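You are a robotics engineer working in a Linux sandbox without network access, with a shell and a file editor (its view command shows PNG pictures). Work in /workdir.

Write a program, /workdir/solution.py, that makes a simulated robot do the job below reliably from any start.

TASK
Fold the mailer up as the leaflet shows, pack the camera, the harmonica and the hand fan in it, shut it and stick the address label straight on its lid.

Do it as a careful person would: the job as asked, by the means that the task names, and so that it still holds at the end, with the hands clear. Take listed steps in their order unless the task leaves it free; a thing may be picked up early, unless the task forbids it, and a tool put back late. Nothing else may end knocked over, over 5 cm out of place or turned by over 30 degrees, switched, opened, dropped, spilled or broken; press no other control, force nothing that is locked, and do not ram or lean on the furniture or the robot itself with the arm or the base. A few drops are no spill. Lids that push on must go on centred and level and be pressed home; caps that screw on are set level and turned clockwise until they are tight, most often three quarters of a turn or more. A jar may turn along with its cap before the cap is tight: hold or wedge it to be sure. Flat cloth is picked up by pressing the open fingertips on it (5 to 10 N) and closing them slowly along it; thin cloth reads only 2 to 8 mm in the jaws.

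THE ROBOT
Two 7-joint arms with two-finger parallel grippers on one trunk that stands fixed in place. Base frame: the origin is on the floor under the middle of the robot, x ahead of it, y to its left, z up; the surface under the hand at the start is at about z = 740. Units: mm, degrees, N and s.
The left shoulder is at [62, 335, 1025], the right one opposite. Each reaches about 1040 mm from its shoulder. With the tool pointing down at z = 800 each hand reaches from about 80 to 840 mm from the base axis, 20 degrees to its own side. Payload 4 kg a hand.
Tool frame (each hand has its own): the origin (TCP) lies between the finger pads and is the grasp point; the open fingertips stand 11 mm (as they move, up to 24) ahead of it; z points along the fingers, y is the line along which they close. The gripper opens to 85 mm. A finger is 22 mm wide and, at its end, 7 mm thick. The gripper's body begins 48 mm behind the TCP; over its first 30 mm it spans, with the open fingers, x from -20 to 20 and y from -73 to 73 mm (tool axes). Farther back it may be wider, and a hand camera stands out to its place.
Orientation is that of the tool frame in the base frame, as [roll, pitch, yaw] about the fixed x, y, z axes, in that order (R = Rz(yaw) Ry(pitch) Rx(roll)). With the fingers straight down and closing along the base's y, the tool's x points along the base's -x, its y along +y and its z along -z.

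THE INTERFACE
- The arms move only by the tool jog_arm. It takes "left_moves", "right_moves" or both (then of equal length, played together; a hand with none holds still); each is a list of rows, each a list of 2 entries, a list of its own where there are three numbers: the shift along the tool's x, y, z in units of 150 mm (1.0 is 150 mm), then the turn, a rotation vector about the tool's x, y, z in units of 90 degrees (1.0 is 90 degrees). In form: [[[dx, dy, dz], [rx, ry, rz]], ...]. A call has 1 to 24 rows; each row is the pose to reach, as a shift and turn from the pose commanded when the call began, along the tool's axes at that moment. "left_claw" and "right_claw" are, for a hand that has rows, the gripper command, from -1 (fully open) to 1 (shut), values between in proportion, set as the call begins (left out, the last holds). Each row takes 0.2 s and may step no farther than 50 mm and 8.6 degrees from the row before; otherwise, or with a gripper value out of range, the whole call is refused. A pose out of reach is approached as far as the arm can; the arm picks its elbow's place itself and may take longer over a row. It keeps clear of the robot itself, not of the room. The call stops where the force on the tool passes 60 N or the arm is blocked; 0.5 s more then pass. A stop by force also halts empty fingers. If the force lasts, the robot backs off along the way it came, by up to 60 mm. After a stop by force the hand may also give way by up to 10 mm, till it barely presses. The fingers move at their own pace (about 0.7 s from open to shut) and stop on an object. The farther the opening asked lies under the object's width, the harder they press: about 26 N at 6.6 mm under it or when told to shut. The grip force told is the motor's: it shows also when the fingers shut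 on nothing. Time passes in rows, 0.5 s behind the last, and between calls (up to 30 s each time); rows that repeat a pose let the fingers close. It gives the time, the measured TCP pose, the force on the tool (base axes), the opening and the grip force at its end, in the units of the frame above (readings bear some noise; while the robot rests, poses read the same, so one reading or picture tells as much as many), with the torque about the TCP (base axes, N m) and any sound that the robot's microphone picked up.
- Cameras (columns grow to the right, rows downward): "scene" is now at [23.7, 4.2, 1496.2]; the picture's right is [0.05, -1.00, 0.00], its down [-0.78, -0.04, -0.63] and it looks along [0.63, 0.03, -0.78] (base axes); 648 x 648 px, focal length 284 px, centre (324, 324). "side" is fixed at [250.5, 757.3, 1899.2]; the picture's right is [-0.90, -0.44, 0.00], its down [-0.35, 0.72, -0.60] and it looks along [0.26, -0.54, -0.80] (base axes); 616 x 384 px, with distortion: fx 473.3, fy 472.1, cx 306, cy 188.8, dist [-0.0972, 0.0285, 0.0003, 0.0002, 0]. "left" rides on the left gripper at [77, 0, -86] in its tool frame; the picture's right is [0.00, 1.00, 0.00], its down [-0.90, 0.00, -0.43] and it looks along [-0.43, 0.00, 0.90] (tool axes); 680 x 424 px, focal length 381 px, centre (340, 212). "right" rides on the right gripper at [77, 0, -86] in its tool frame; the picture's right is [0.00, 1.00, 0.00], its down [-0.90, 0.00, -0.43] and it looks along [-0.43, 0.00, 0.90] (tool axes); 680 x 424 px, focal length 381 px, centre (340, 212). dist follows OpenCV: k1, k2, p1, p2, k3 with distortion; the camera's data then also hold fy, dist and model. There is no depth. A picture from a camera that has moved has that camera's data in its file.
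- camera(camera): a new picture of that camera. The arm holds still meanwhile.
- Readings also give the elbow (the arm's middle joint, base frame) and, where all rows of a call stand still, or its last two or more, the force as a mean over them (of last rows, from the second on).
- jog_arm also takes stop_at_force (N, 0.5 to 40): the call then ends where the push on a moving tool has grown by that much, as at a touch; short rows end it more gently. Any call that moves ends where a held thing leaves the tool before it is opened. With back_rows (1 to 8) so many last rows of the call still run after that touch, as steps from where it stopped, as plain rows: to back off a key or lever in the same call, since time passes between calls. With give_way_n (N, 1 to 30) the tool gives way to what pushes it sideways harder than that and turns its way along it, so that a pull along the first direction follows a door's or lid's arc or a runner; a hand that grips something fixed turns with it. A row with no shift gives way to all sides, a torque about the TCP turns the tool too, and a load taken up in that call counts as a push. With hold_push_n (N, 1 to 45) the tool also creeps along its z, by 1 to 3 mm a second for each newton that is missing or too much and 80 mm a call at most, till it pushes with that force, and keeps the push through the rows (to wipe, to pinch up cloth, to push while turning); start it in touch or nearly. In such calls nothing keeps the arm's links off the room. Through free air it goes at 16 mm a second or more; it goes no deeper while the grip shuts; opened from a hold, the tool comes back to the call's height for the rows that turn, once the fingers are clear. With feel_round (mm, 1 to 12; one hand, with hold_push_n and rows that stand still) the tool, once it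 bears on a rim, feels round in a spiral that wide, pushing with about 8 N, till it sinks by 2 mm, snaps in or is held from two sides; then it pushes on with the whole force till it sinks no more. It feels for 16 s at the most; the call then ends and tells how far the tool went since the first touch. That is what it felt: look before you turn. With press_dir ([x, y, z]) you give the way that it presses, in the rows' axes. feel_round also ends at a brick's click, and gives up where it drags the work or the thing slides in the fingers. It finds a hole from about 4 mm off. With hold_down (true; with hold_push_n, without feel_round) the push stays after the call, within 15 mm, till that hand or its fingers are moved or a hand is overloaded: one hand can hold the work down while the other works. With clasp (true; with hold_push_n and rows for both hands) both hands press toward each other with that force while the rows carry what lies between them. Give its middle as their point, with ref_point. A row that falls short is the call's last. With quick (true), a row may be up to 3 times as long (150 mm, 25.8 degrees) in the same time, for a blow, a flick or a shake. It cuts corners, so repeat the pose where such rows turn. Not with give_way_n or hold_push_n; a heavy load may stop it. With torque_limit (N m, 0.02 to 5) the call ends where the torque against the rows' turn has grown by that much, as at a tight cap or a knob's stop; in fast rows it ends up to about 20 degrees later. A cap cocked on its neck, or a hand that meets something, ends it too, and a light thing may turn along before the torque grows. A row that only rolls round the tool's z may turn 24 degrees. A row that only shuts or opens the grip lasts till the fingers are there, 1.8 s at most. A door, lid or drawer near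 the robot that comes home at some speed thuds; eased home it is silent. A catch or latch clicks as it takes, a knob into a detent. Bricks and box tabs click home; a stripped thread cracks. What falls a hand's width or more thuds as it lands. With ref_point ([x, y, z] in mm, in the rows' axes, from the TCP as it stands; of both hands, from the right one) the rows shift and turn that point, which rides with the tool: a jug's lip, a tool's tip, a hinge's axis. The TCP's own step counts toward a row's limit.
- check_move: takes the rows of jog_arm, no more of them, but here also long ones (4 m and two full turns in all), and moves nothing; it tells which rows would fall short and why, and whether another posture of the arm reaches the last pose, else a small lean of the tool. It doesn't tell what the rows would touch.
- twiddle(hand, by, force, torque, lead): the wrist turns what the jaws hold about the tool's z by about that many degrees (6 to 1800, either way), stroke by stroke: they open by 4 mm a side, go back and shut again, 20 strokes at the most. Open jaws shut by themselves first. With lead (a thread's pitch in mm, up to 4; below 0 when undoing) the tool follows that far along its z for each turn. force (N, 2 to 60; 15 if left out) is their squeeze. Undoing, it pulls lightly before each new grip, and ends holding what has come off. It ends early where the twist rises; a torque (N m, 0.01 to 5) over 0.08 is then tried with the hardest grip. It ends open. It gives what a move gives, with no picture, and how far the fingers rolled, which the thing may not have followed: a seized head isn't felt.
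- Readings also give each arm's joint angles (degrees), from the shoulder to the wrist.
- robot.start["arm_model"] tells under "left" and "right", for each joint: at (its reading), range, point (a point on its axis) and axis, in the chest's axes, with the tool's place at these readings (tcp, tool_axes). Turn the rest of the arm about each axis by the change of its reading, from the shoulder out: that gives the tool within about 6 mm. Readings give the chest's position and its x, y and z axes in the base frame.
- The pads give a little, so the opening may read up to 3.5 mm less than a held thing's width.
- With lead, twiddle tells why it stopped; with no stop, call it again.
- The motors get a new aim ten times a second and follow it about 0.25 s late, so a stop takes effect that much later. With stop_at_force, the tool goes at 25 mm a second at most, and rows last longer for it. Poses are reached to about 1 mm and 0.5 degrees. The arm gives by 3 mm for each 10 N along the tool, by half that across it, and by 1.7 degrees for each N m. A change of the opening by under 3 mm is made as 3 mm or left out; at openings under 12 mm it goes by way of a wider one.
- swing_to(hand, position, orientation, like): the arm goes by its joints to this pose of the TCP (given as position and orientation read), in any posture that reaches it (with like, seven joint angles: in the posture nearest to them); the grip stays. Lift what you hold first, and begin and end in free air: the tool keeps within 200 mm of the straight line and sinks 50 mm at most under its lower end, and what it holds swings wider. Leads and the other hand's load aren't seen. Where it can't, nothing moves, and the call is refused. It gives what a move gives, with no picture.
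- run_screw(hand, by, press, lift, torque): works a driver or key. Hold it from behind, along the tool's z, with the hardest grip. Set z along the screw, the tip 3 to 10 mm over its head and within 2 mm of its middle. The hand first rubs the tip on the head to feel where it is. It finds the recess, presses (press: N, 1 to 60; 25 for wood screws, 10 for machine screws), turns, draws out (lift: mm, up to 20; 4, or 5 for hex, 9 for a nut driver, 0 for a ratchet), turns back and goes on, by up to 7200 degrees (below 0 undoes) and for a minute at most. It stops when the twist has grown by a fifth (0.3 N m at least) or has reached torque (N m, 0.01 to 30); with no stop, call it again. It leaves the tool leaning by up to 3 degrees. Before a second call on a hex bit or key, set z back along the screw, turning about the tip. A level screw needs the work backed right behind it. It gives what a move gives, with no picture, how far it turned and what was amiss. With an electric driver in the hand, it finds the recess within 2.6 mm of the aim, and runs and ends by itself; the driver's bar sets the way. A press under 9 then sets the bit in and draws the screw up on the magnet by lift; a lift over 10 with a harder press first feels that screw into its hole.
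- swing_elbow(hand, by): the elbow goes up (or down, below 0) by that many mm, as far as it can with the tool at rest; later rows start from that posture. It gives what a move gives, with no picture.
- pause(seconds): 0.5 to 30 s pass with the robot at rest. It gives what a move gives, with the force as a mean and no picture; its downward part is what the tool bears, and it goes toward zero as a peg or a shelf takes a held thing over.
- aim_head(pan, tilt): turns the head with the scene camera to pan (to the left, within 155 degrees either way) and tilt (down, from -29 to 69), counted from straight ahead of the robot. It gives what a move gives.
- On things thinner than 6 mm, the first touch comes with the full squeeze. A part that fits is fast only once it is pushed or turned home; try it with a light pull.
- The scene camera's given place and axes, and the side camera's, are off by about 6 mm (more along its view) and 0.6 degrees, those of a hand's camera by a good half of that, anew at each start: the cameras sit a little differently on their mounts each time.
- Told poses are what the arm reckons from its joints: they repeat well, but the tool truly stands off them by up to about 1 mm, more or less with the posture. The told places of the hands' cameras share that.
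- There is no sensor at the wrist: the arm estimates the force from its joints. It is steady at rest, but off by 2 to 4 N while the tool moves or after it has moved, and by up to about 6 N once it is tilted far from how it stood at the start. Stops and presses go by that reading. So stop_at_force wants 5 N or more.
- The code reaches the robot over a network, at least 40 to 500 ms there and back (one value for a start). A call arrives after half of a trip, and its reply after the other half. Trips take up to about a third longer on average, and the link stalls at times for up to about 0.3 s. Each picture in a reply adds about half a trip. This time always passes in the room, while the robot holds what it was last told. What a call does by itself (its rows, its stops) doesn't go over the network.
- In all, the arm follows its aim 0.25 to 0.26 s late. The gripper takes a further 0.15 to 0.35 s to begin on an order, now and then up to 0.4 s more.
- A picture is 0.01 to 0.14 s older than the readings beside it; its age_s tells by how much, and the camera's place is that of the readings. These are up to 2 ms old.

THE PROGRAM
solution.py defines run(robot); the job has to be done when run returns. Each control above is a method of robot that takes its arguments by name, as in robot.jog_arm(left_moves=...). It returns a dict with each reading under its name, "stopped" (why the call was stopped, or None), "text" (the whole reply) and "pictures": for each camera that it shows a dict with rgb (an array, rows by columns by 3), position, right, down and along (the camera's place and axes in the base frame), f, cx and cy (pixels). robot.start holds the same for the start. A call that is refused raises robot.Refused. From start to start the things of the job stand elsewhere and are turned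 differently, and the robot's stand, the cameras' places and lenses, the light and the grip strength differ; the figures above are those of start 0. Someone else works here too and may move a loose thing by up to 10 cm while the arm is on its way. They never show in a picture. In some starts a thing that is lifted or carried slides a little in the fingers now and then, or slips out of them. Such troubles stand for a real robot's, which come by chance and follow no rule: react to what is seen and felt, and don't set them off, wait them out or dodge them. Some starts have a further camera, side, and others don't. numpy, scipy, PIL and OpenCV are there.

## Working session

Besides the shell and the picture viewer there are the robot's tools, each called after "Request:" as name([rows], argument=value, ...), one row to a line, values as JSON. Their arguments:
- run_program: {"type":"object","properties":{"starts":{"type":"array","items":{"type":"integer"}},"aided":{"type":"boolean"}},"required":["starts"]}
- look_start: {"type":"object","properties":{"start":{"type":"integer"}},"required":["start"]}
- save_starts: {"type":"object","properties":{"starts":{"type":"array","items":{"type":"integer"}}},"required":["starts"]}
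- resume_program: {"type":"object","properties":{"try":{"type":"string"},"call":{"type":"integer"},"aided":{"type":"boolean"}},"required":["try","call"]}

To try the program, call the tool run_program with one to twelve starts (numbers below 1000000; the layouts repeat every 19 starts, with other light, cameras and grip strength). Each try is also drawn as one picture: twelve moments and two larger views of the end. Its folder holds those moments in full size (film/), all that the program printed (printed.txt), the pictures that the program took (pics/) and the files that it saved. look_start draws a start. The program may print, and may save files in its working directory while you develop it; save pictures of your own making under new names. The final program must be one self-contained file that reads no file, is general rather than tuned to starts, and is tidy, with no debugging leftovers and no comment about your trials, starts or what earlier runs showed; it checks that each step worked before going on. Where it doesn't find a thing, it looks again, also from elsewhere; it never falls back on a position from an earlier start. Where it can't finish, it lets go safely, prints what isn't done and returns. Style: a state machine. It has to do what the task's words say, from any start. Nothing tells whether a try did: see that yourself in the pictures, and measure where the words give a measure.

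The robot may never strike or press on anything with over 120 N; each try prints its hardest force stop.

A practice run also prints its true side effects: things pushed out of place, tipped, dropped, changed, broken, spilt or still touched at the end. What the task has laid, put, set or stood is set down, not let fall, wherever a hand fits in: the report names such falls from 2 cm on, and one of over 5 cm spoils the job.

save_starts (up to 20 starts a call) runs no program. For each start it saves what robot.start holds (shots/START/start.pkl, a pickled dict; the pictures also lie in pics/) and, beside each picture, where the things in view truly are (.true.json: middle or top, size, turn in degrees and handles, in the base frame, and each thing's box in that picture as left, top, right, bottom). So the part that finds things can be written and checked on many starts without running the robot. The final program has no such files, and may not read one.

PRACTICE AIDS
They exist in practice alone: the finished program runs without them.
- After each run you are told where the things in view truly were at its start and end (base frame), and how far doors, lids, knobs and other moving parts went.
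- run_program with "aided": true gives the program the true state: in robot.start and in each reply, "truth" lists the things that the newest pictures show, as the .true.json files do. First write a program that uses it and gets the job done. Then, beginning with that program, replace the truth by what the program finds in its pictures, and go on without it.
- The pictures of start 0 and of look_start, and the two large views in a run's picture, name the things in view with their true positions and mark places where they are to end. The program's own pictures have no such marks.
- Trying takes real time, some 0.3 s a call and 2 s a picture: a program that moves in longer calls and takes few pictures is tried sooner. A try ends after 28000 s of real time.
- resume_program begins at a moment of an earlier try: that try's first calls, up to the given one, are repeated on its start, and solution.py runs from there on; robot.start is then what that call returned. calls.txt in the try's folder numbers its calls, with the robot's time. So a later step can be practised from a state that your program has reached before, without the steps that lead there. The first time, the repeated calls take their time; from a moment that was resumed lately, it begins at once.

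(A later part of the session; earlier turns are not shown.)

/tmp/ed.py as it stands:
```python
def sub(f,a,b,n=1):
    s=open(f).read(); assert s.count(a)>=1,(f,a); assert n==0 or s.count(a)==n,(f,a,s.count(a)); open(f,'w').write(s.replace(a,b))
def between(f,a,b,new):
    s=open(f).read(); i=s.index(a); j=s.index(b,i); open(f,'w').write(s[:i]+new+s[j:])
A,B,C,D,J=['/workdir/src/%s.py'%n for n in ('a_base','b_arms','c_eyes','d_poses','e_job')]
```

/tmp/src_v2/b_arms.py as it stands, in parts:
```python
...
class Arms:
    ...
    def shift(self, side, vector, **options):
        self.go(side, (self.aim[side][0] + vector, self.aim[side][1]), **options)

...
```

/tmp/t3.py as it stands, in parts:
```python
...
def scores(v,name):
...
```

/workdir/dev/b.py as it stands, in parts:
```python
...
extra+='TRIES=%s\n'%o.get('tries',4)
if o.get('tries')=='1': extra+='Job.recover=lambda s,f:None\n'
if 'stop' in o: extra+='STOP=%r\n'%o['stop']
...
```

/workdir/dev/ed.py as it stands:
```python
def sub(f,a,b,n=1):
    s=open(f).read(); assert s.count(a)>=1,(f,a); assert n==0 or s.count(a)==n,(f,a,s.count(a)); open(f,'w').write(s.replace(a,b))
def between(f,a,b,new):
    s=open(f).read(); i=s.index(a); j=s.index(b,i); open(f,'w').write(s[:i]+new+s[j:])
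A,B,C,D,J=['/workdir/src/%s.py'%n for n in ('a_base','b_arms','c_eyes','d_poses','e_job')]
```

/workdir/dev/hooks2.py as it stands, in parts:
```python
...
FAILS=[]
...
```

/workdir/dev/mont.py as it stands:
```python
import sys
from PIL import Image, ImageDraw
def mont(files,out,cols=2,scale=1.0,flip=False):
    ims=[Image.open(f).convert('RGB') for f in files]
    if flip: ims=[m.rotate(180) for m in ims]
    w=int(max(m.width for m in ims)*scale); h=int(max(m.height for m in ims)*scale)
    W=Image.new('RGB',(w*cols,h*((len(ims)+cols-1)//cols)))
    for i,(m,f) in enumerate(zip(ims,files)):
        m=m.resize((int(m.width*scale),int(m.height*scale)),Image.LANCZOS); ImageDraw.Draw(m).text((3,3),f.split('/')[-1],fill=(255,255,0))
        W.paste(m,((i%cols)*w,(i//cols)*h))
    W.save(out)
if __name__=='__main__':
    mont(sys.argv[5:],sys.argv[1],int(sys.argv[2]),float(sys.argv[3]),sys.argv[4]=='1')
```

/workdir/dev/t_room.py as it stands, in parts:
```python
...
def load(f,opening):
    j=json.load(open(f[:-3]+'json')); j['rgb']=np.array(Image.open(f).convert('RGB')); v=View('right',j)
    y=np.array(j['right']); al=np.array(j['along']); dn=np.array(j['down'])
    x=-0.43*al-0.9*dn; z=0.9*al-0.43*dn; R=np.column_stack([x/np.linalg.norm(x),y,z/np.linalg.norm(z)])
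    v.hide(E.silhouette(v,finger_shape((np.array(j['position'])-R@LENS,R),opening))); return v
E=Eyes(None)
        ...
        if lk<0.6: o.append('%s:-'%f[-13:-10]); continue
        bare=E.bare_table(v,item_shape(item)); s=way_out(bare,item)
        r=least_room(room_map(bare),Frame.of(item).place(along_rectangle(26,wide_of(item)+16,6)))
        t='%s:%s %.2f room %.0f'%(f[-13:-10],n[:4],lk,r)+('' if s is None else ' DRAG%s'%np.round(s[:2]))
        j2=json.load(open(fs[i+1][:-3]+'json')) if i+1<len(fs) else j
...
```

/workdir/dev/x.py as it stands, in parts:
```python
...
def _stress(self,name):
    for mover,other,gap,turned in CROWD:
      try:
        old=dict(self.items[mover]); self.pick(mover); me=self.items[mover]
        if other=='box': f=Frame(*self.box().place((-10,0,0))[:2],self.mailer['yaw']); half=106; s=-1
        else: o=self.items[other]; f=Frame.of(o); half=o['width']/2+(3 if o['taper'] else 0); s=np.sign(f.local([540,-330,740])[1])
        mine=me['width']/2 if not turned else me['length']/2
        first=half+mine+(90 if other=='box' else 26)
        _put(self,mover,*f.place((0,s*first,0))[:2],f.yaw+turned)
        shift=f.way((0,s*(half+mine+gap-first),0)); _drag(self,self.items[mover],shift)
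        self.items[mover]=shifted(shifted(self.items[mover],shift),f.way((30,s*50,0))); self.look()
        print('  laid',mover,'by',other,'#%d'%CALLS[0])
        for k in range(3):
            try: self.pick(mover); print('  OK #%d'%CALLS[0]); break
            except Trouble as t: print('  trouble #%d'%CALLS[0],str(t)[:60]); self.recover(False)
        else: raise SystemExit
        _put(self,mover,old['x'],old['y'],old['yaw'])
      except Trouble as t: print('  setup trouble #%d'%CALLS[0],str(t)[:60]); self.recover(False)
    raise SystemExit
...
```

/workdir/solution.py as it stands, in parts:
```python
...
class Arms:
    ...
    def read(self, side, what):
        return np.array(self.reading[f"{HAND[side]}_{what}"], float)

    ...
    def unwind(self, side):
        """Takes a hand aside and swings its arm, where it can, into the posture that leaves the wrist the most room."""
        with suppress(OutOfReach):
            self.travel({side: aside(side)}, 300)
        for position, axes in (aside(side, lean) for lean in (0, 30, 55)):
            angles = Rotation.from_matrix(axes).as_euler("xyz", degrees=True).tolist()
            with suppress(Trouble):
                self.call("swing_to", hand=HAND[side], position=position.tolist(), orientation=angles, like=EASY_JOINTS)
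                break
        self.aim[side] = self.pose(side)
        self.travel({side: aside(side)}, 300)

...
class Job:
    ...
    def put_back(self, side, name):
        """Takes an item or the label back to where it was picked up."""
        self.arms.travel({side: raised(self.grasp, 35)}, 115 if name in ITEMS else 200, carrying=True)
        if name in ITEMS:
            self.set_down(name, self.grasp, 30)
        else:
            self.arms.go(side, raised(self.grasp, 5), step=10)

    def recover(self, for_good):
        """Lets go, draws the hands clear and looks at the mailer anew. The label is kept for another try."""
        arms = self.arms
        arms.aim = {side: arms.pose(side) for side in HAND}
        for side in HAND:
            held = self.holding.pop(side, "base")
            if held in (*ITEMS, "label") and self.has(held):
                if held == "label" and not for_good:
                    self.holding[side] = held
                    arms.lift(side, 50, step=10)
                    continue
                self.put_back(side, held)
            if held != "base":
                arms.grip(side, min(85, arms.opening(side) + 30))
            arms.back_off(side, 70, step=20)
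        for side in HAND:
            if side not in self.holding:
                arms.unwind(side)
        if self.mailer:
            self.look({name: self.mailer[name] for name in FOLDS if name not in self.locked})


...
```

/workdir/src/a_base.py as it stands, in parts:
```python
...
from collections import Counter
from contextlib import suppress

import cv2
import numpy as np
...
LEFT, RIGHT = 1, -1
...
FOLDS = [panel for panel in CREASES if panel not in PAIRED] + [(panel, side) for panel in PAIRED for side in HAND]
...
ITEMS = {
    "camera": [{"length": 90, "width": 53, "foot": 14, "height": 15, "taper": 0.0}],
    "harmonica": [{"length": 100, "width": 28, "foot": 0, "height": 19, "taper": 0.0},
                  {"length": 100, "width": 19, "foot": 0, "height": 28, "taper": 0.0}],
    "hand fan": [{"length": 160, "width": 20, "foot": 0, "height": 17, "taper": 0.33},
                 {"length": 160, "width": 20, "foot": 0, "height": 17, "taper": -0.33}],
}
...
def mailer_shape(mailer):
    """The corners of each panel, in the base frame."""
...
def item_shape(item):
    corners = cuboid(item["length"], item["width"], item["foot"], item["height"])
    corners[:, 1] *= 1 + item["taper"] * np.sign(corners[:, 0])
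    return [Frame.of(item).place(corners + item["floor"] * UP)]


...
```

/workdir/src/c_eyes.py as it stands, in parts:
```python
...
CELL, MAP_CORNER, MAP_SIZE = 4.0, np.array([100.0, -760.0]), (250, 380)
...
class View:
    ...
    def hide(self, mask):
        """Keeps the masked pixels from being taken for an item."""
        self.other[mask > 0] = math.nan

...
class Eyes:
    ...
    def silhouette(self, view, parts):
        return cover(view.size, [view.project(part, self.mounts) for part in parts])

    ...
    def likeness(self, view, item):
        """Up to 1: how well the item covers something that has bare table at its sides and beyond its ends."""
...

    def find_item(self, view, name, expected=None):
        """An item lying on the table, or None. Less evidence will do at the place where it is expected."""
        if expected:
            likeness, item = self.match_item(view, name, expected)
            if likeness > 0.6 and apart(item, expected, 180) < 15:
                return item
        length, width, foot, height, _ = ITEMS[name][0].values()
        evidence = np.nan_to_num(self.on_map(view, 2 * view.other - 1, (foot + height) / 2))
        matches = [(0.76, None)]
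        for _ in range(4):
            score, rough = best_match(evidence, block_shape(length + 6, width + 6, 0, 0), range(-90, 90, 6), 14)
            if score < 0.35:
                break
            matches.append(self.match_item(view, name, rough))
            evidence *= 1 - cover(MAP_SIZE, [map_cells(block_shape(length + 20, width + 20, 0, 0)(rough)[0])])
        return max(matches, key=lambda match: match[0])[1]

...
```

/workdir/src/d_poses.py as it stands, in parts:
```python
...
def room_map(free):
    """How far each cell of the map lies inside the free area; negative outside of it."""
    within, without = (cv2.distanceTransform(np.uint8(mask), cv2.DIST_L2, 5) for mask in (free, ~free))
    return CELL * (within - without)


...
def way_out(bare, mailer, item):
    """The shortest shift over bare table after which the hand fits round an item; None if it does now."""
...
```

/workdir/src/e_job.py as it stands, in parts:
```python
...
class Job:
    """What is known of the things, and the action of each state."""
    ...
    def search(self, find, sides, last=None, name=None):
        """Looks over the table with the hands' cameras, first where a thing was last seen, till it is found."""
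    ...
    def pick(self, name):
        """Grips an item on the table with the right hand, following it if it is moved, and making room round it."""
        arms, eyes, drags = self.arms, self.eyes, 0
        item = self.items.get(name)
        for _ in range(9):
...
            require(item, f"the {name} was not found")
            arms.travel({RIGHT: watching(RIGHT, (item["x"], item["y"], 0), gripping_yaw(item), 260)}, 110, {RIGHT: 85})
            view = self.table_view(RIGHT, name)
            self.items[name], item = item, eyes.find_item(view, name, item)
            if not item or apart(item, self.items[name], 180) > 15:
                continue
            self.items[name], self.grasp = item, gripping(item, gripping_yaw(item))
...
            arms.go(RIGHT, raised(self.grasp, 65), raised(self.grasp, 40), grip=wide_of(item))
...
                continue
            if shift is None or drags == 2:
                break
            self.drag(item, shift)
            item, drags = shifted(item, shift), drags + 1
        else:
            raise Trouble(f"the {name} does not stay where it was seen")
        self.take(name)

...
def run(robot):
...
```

```bash
cd /workdir; grep -v '^  #' runs/129*/out.txt
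```

```text
pack the camera #247 t514
  laid hand fan by camera #268
  trouble #291 the hand fan was not found
    drag 759 -271 78 by [-39.   8.]
    drag 746 -268 82 by [-28.  14.]
  OK #331
  laid camera by harmonica #357
    drag 619 -286 40 by [-26.  31.]
  OK #377
  setup trouble #395 the camera does not go all the way down
  TROUBLE #399 the camera does not go all the way down
pack the camera #411 t807
  laid hand fan by camera #432
  OK #440
    drag 480 -130 -1 by [-60. -49.]
  laid camera by harmonica #482
    drag 619 -287 37 by [-32.  26.]
  OK #500
  setup trouble #516 the camera does not go all the way down
  TROUBLE #520 the camera does not go all the way down
pack the camera #532 t1037
  laid hand fan by camera #553
  OK #561
    drag 445 -120 7 by [-44. -56.]
  laid camera by harmonica #606
    drag 621 -284 37 by [-24.  32.]
  OK #630
  setup trouble #646 the camera does not go all the way down
  TROUBLE #650 the camera does not go all the way down
pack the camera #662 t1278
  laid hand fan by camera #683
  OK #691
  laid camera by harmonica #724
    drag 617 -282 35 by [-25.  19.]
  OK #743
  setup trouble #759 the camera does not go all the way down
  TROUBLE #763 the camera does not go all the way down
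Stopped because the camera does not go all the way down. Not done: pack the camera, pack the harmonica, pack the hand fan, fold the right wing, fold the left wing, fold the tuck flap, shut the lid, peel the label, lay the label on, press the label down, find the things, make room, raise the front wall, raise the back wall, set the front wall upright, fold the right ears in, fold the left ears in, raise the left wall, raise the right wall, lock the left wall, lock the right wall, press the walls home.
```

```bash
cd /workdir; cat > /tmp/e.py <<'E'
exec(open('/workdir/dev/ed.py').read())
sub(J,'''                self.put_back(side, held)
''','''                with suppress(Trouble):
                    self.put_back(side, held)
''')
E
python3 /tmp/e.py; cp dev/crowd.py dev/x.py; sed -i 's/f.local(\[540,-330,740\])/f.local([*(2*np.array([o["x"],o["y"]])-[[t["x"],t["y"]] for n,t in self.items.items() if n not in (mover,other)][0])*.5+[240,-165],740])/' dev/x.py; echo 'CROWD=[("harmonica","box",20,0),("camera","box",15,90),("hand fan","box",15,60),("camera","hand fan",6,90),("hand fan","harmonica",6,90),("harmonica","hand fan",7,0)]' >> dev/x.py; python3 dev/b.py 125_start1012 "pack the camera" x=x tries=1;  sed -i 's/^Job.recover=lambda s,f:None//' solution.py
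```

```text
resume 125_start1012 call 247 pack the camera
```

Request:
resume_program(try="125_start1012", call=247, aided=true)

```text
start 1012: the program ran to its end; ended at 945 s after 279 calls; force stops 0; side effects: none; picture: runs/130_start1012/film.png
truly, at the start (base frame, mm): mailer middle [393.0, 14.0, 741.0], turned -79.0 degrees; camera middle [378.0, -306.0, 750.0], turned -161.0 degrees; mailer inside top [397.0, 15.0, 743.0], turned -79.0 degrees; harmonica middle [539.0, -393.0, 749.0], turned -64.0 degrees; hand fan middle [581.0, -215.0, 748.0], turned -141.0 degrees; address label middle [535.0, 439.0, 815.0], turned -100.0 degrees; mailer right inner wall middle [434.0, -195.0, 741.0], turned to 0.0 degrees (shut 90.0, open 0.0); mailer right wall top middle [427.0, -158.0, 741.0], turned to 0.0 degrees (shut 90.0, open 0.0); mailer right outer wall middle [420.0, -121.0, 741.0], turned to 0.0 degrees (shut 90.0, open 0.0); mailer right back ear middle [513.0, -93.0, 741.0], turned to 0.0 degrees (shut 90.0, open 0.0); mailer left lid wing middle [562.0, 168.0, 741.0], turned to 0.0 degrees (shut 90.0, open 0.0); mailer left back ear middle [463.0, 159.0, 741.0], turned to 0.0 degrees (shut 90.0, open 0.0); mailer right front ear middle [323.0, -131.0, 741.0], turned to -0.0 degrees (shut 90.0, open 0.0); mailer lid middle [585.0, 52.0, 741.0], turned to -0.0 degrees (shut 90.0, open 0.0); mailer back wall middle [490.0, 33.0, 741.0], turned to -0.0 degrees (shut 90.0, open 0.0); mailer right lid wing middle [608.0, -63.0, 741.0], turned to 0.0 degrees (shut 90.0, open 0.0)
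truly, at the end (base frame, mm): mailer middle [463.0, 26.0, 741.0], turned -88.0 degrees; camera middle [378.0, -308.0, 750.0], turned -161.0 degrees; mailer inside top [467.0, 26.0, 743.0], turned -88.0 degrees; harmonica middle [540.0, -392.0, 749.0], turned -64.0 degrees; hand fan middle [626.0, -351.0, 749.0], turned -155.0 degrees; address label middle [535.0, 439.0, 815.0], turned -100.0 degrees; mailer left lid wing middle [538.0, 146.0, 872.0], turned to 0.8 degrees (shut 90.0, open 0.0); mailer right lid wing middle [544.0, -89.0, 873.0], turned to 6.1 degrees (shut 90.0, open 0.0); mailer tuck flap middle [563.0, 29.0, 962.0], turned to -0.7 degrees (shut 90.0, open 0.0); mailer right wall top middle [467.0, -75.0, 810.0], turned to 91.4 degrees (shut 90.0, open 0.0); mailer left wall top middle [460.0, 126.0, 811.0], turned to 89.3 degrees (shut 90.0, open 0.0); mailer right outer wall middle [467.0, -78.0, 776.0], turned to 89.6 degrees (shut 90.0, open 0.0); mailer left outer wall middle [460.0, 129.0, 776.0], turned to 89.6 degrees (shut 90.0, open 0.0); mailer right front ear middle [432.0, -76.0, 775.0], turned to 89.6 degrees (shut 90.0, open 0.0); mailer lid middle [542.0, 29.0, 871.0], turned to -12.2 degrees (shut 90.0, open 0.0); mailer right inner wall middle [467.0, -71.0, 776.0], turned to 88.0 degrees (shut 90.0, open 0.0)
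truly, parts that move: mailer right inner wall turns from 90 (shut) to 0 (open) degrees: 0 at the start, 0 to 103.9 on the way, 88 at the end; mailer right wall top turns from 90 (shut) to 0 (open) degrees: 0 at the start, 0 to 98.5 on the way, 91.4 at the end; mailer right outer wall turns from 90 (shut) to 0 (open) degrees: 0 at the start, 0 to 90.4 on the way, 89.6 at the end; mailer right back ear turns from 90 (shut) to 0 (open) degrees: 0 at the start, -3.3 to 90 on the way, 89.6 at the end; mailer left lid wing turns from 90 (shut) to 0 (open) degrees: 0 at the start, 0 to 1.1 on the way, 0.8 at the end; mailer left back ear turns from 90 (shut) to 0 (open) degrees: 0 at the start, -3.3 to 90 on the way, 89.6 at the end; mailer right front ear turns from 90 (shut) to 0 (open) degrees: -0 at the start, -78.5 to 167.9 on the way, 89.6 at the end; mailer lid turns from 90 (shut) to 0 (open) degrees: -0 at the start, -15.7 to 4.9 on the way, -12.2 at the end
  trouble #514 the hand fan was not found
  #526 [463 26 2.2] err -0 0 0 lid=-14 Rwing=6
FAILS []
```

```bash
cd /workdir; grep "^pack" runs/125_start1012/out.txt; grep -v '^  #' runs/130*/out.txt | cut -c1-150
```

```text
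pack the camera #247 t482
pack the harmonica #264 t514
pack the hand fan #281 t541
pack the camera #247 t482
  laid harmonica by box #267
    drag 450 -130 -4 by [ 16. -51.]
  OK #283
  laid camera by box #310
    drag 452 -155 -91 by [-20. -10.]
  OK #327
  setup trouble #343 the hand fan does not go all the way down
  laid camera by hand fan #380
  OK #388
  laid hand fan by harmonica #420
  trouble #444 the hand fan was not found
  trouble #479 the hand fan was not found
  trouble #514 the hand fan was not found
```

```bash
cd /workdir; cat > /tmp/t4.py <<'E'
exec(open('/tmp/t3.py').read().split("d=glob")[0])
import subprocess
d=glob.glob('/workdir/runs/130*')[0]
L=[json.loads(l) for l in open(d+'/log.jsonl')]
C=[e for e in L if e['control']=='camera' and e['camera']=='right']
F=sorted(glob.glob(d+'/pics/*_right.png'))[-len(C):]
c=pickle.load(open(sorted(glob.glob(d+'/ck*'))[0],'rb')); E.mounts=c['mounts']; T={}; sel=[]
for e,f in zip(C,F):
    T.update({t['name']:t for t in e['truth'] if t['name'] in ITEMS})
    if not 420<e['n']<444: continue
    v=load(f,85); v.hide(E.silhouette(v,mailer_shape(c['job']['mailer']))); o=[]; sel.append(f)
    it={**c['job']['items']['harmonica']}; o.append('harm there %.2f'%E.likeness(v,it)); v.hide(E.silhouette(v,item_shape(it)))
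    for lk,sc,it in scores(v,'hand fan'):
        o.append('%.2f/%.2f d%d'%(lk,sc,math.dist(T['hand fan']['centre'][:2],(it['x'],it['y']))))
    print(e['n'],' | '.join(o))
print(T['hand fan'],T['harmonica']['centre'],c['job']['items']['harmonica'])
subprocess.run(['python3','/workdir/dev/mont.py','/workdir/v/a.png','3','0.7','0',*sel[:6]])
E
python3 /tmp/t4.py
```

```text
423 harm there 0.46 | 0.72/0.55 d3
425 harm there 0.86 | 0.71/0.68 d2
427 harm there 0.83 | 0.69/0.74 d4
429 harm there 0.80 | 0.72/0.67 d0 | 0.33/0.46 d437
431 harm there 0.80 | 0.48/0.52 d34
433 harm there 0.19 | 0.37/0.32 d226 | 0.33/0.35 d213
435 harm there 0.62 | 0.76/0.76 d1 | 0.04/0.47 d375
437 harm there -0.17 | 0.52/0.49 d514
439 harm there 0.84 | 0.45/0.45 d19
441 harm there 0.98 | 0.34/0.44 d485
443 harm there 0.30
{'name': 'hand fan', 'centre': [626.0, -351.0, 749.0], 'size': [160.0, 26.0, 17.0], 'yaw': -155.0, 'tilt': 90, 'foot_top_z': [733.0, 766.0]} [540.0, -392.0, 749.0] {'x': np.float64(538.8222895205693), 'y': np.float64(-392.1804880843715), 'yaw': np.float64(-64.11731260105691), 'length': 100, 'width': 28, 'foot': 0, 'height': 19, 'taper': 0.0, 'floor': 0}
```

View /workdir/v/a.png

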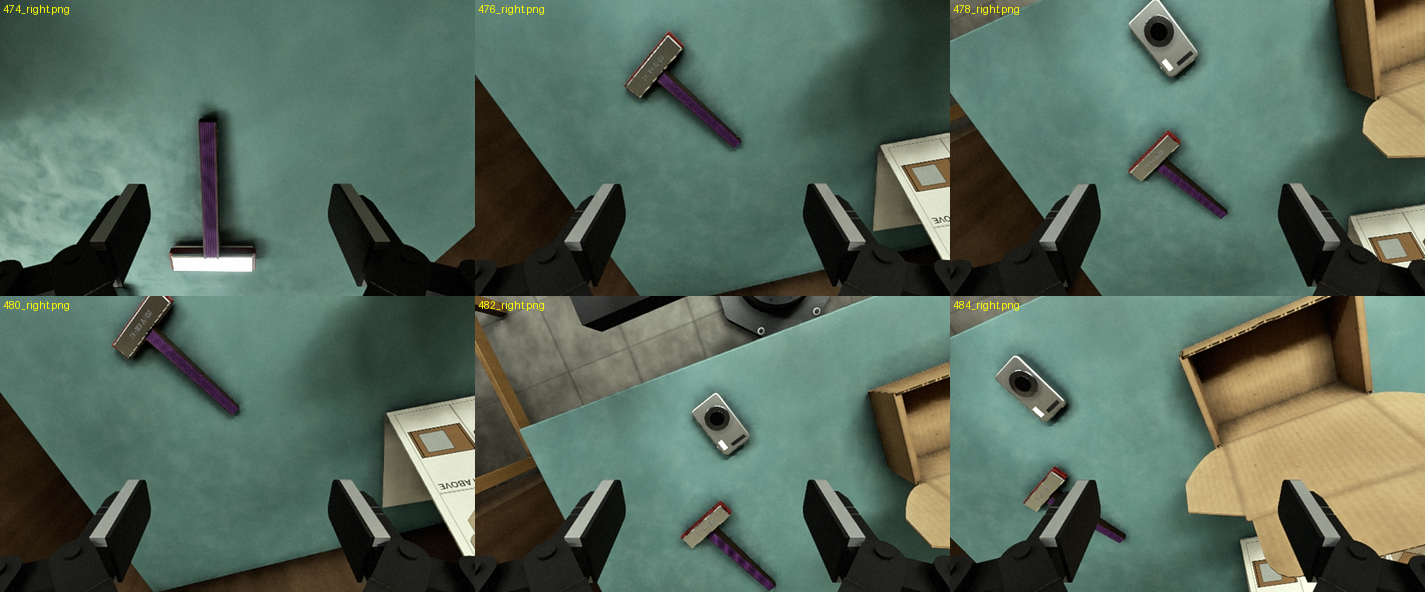

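```bash
cd /workdir; cat > /tmp/e.py <<'E'
exec(open('/workdir/dev/ed.py').read())
sub(A,'''"taper": -0.33}],''','''"taper": -0.33},
                 {"length": 160, "width": 17, "foot": 0, "height": 21, "taper": 0.0}],''')
sub(C,'def find_item(self, view, name, expected=None):','def find_item(self, view, name, expected=None, least=0.76):')
sub(C,'matches = [(0.76, None)]','matches = [(least, None)]')
sub(J,'''            item = item or self.search(lambda view: eyes.find_item(view, name), [RIGHT], self.items.get(name), name)
''','''            for find in (partial(eyes.find_item, name=name, least=least) for least in (0.76, 0.6)):
                item = item or self.search(find, [RIGHT], self.items.get(name), name)
''')
sub(A,'from contextlib import suppress\n','from contextlib import suppress\nfrom functools import partial\n')
E
python3 /tmp/e.py; python3 /tmp/t4.py | head -8; python3 - <<'E'
import re
s=open('/workdir/dev/t_room.py').read()
s=s.replace("s=way_out(bare,item)","s=way_out(bare,{**dict.fromkeys(FOLDS,0.),'x':0,'y':0,'yaw':0},item)").replace("n[:4],lk,r)","n[:4]+'%d'%item['width'],lk,r)")
open('/workdir/dev/t_room.py','w').write(s)
E
python3 dev/t_room.py 120 124 | grep -o "hand[0-9]* [0-9.]*" | tr '\n' ' '; sed -n '/def pick(/,/def see_fallen/p' src/e_job.py
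```

```text
423 harm there 0.46 | 0.75/0.55 d2
425 harm there 0.86 | 0.75/0.68 d3
427 harm there 0.83 | 0.72/0.74 d7
429 harm there 0.80 | 0.75/0.67 d1 | 0.33/0.46 d437
431 harm there 0.80 | 0.50/0.52 d29
433 harm there 0.19 | 0.37/0.32 d226 | 0.33/0.35 d213
435 harm there 0.62 | 0.76/0.76 d1 | 0.04/0.47 d374
437 harm there -0.17 | 0.52/0.49 d514
hand20 0.94 hand20 0.99 hand20 0.99 hand20 0.99 hand20 0.85 hand20 0.95 hand20 0.95 hand20 0.96 hand20 0.98 hand20 0.98 hand20 0.98 hand20 0.99 hand20 0.98 hand20 0.92 hand20 0.93 hand20 0.95 hand20 0.96 hand20 0.98 hand20 0.98 hand20 0.93 hand20 0.99 hand20 0.99 hand20 0.93     def pick(self, name):
        """Grips an item on the table with the right hand, following it if it is moved, and making room round it."""
        arms, eyes, drags = self.arms, self.eyes, 0
        item = self.items.get(name)
        for _ in range(9):
            for find in (partial(eyes.find_item, name=name, least=least) for least in (0.76, 0.6)):
                item = item or self.search(find, [RIGHT], self.items.get(name), name)
            require(item, f"the {name} was not found")
            arms.travel({RIGHT: watching(RIGHT, (item["x"], item["y"], 0), gripping_yaw(item), 260)}, 110, {RIGHT: 85})
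            view = self.table_view(RIGHT, name)
            self.items[name], item = item, eyes.find_item(view, name, item)
            if not item or apart(item, self.items[name], 180) > 15:
                continue
            self.items[name], self.grasp = item, gripping(item, gripping_yaw(item))
            shift = way_out(eyes.bare_table(view, item_shape(item)), self.mailer, item)
            arms.go(RIGHT, raised(self.grasp, 65), raised(self.grasp, 40), grip=wide_of(item))
            if not eyes.stays(self.table_view(RIGHT, name), item):
                continue
            if shift is None or drags == 2:
                break
            self.drag(item, shift)
            item, drags = shifted(item, shift), drags + 1
        else:
            raise Trouble(f"the {name} does not stay where it was seen")
        self.take(name)

    def see_fallen(self, name, v):<string>:148: RuntimeWarning: overflow encountered in multiply
```

```bash
cd /workdir; cat > /tmp/e.py <<'E'
exec(open('/workdir/dev/ed.py').read())
sub(D,'return CELL * (within - without)','return CELL * np.clip(within - without, -250, 250)')
E
python3 /tmp/e.py; awk 'length>120{print FILENAME": "FNR}' src/*.py; cat > dev/x.py <<'E'
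_drag=Job.drag
def _d(self,item,shift):
    FAILS.append('drag %d %d by %s'%(item['x'],item['y'],np.round(shift[:2]))); _drag(self,item,shift)
Job.drag=_d
E
python3 dev/b.py x=x tries=6
```

```text
(no output)
```

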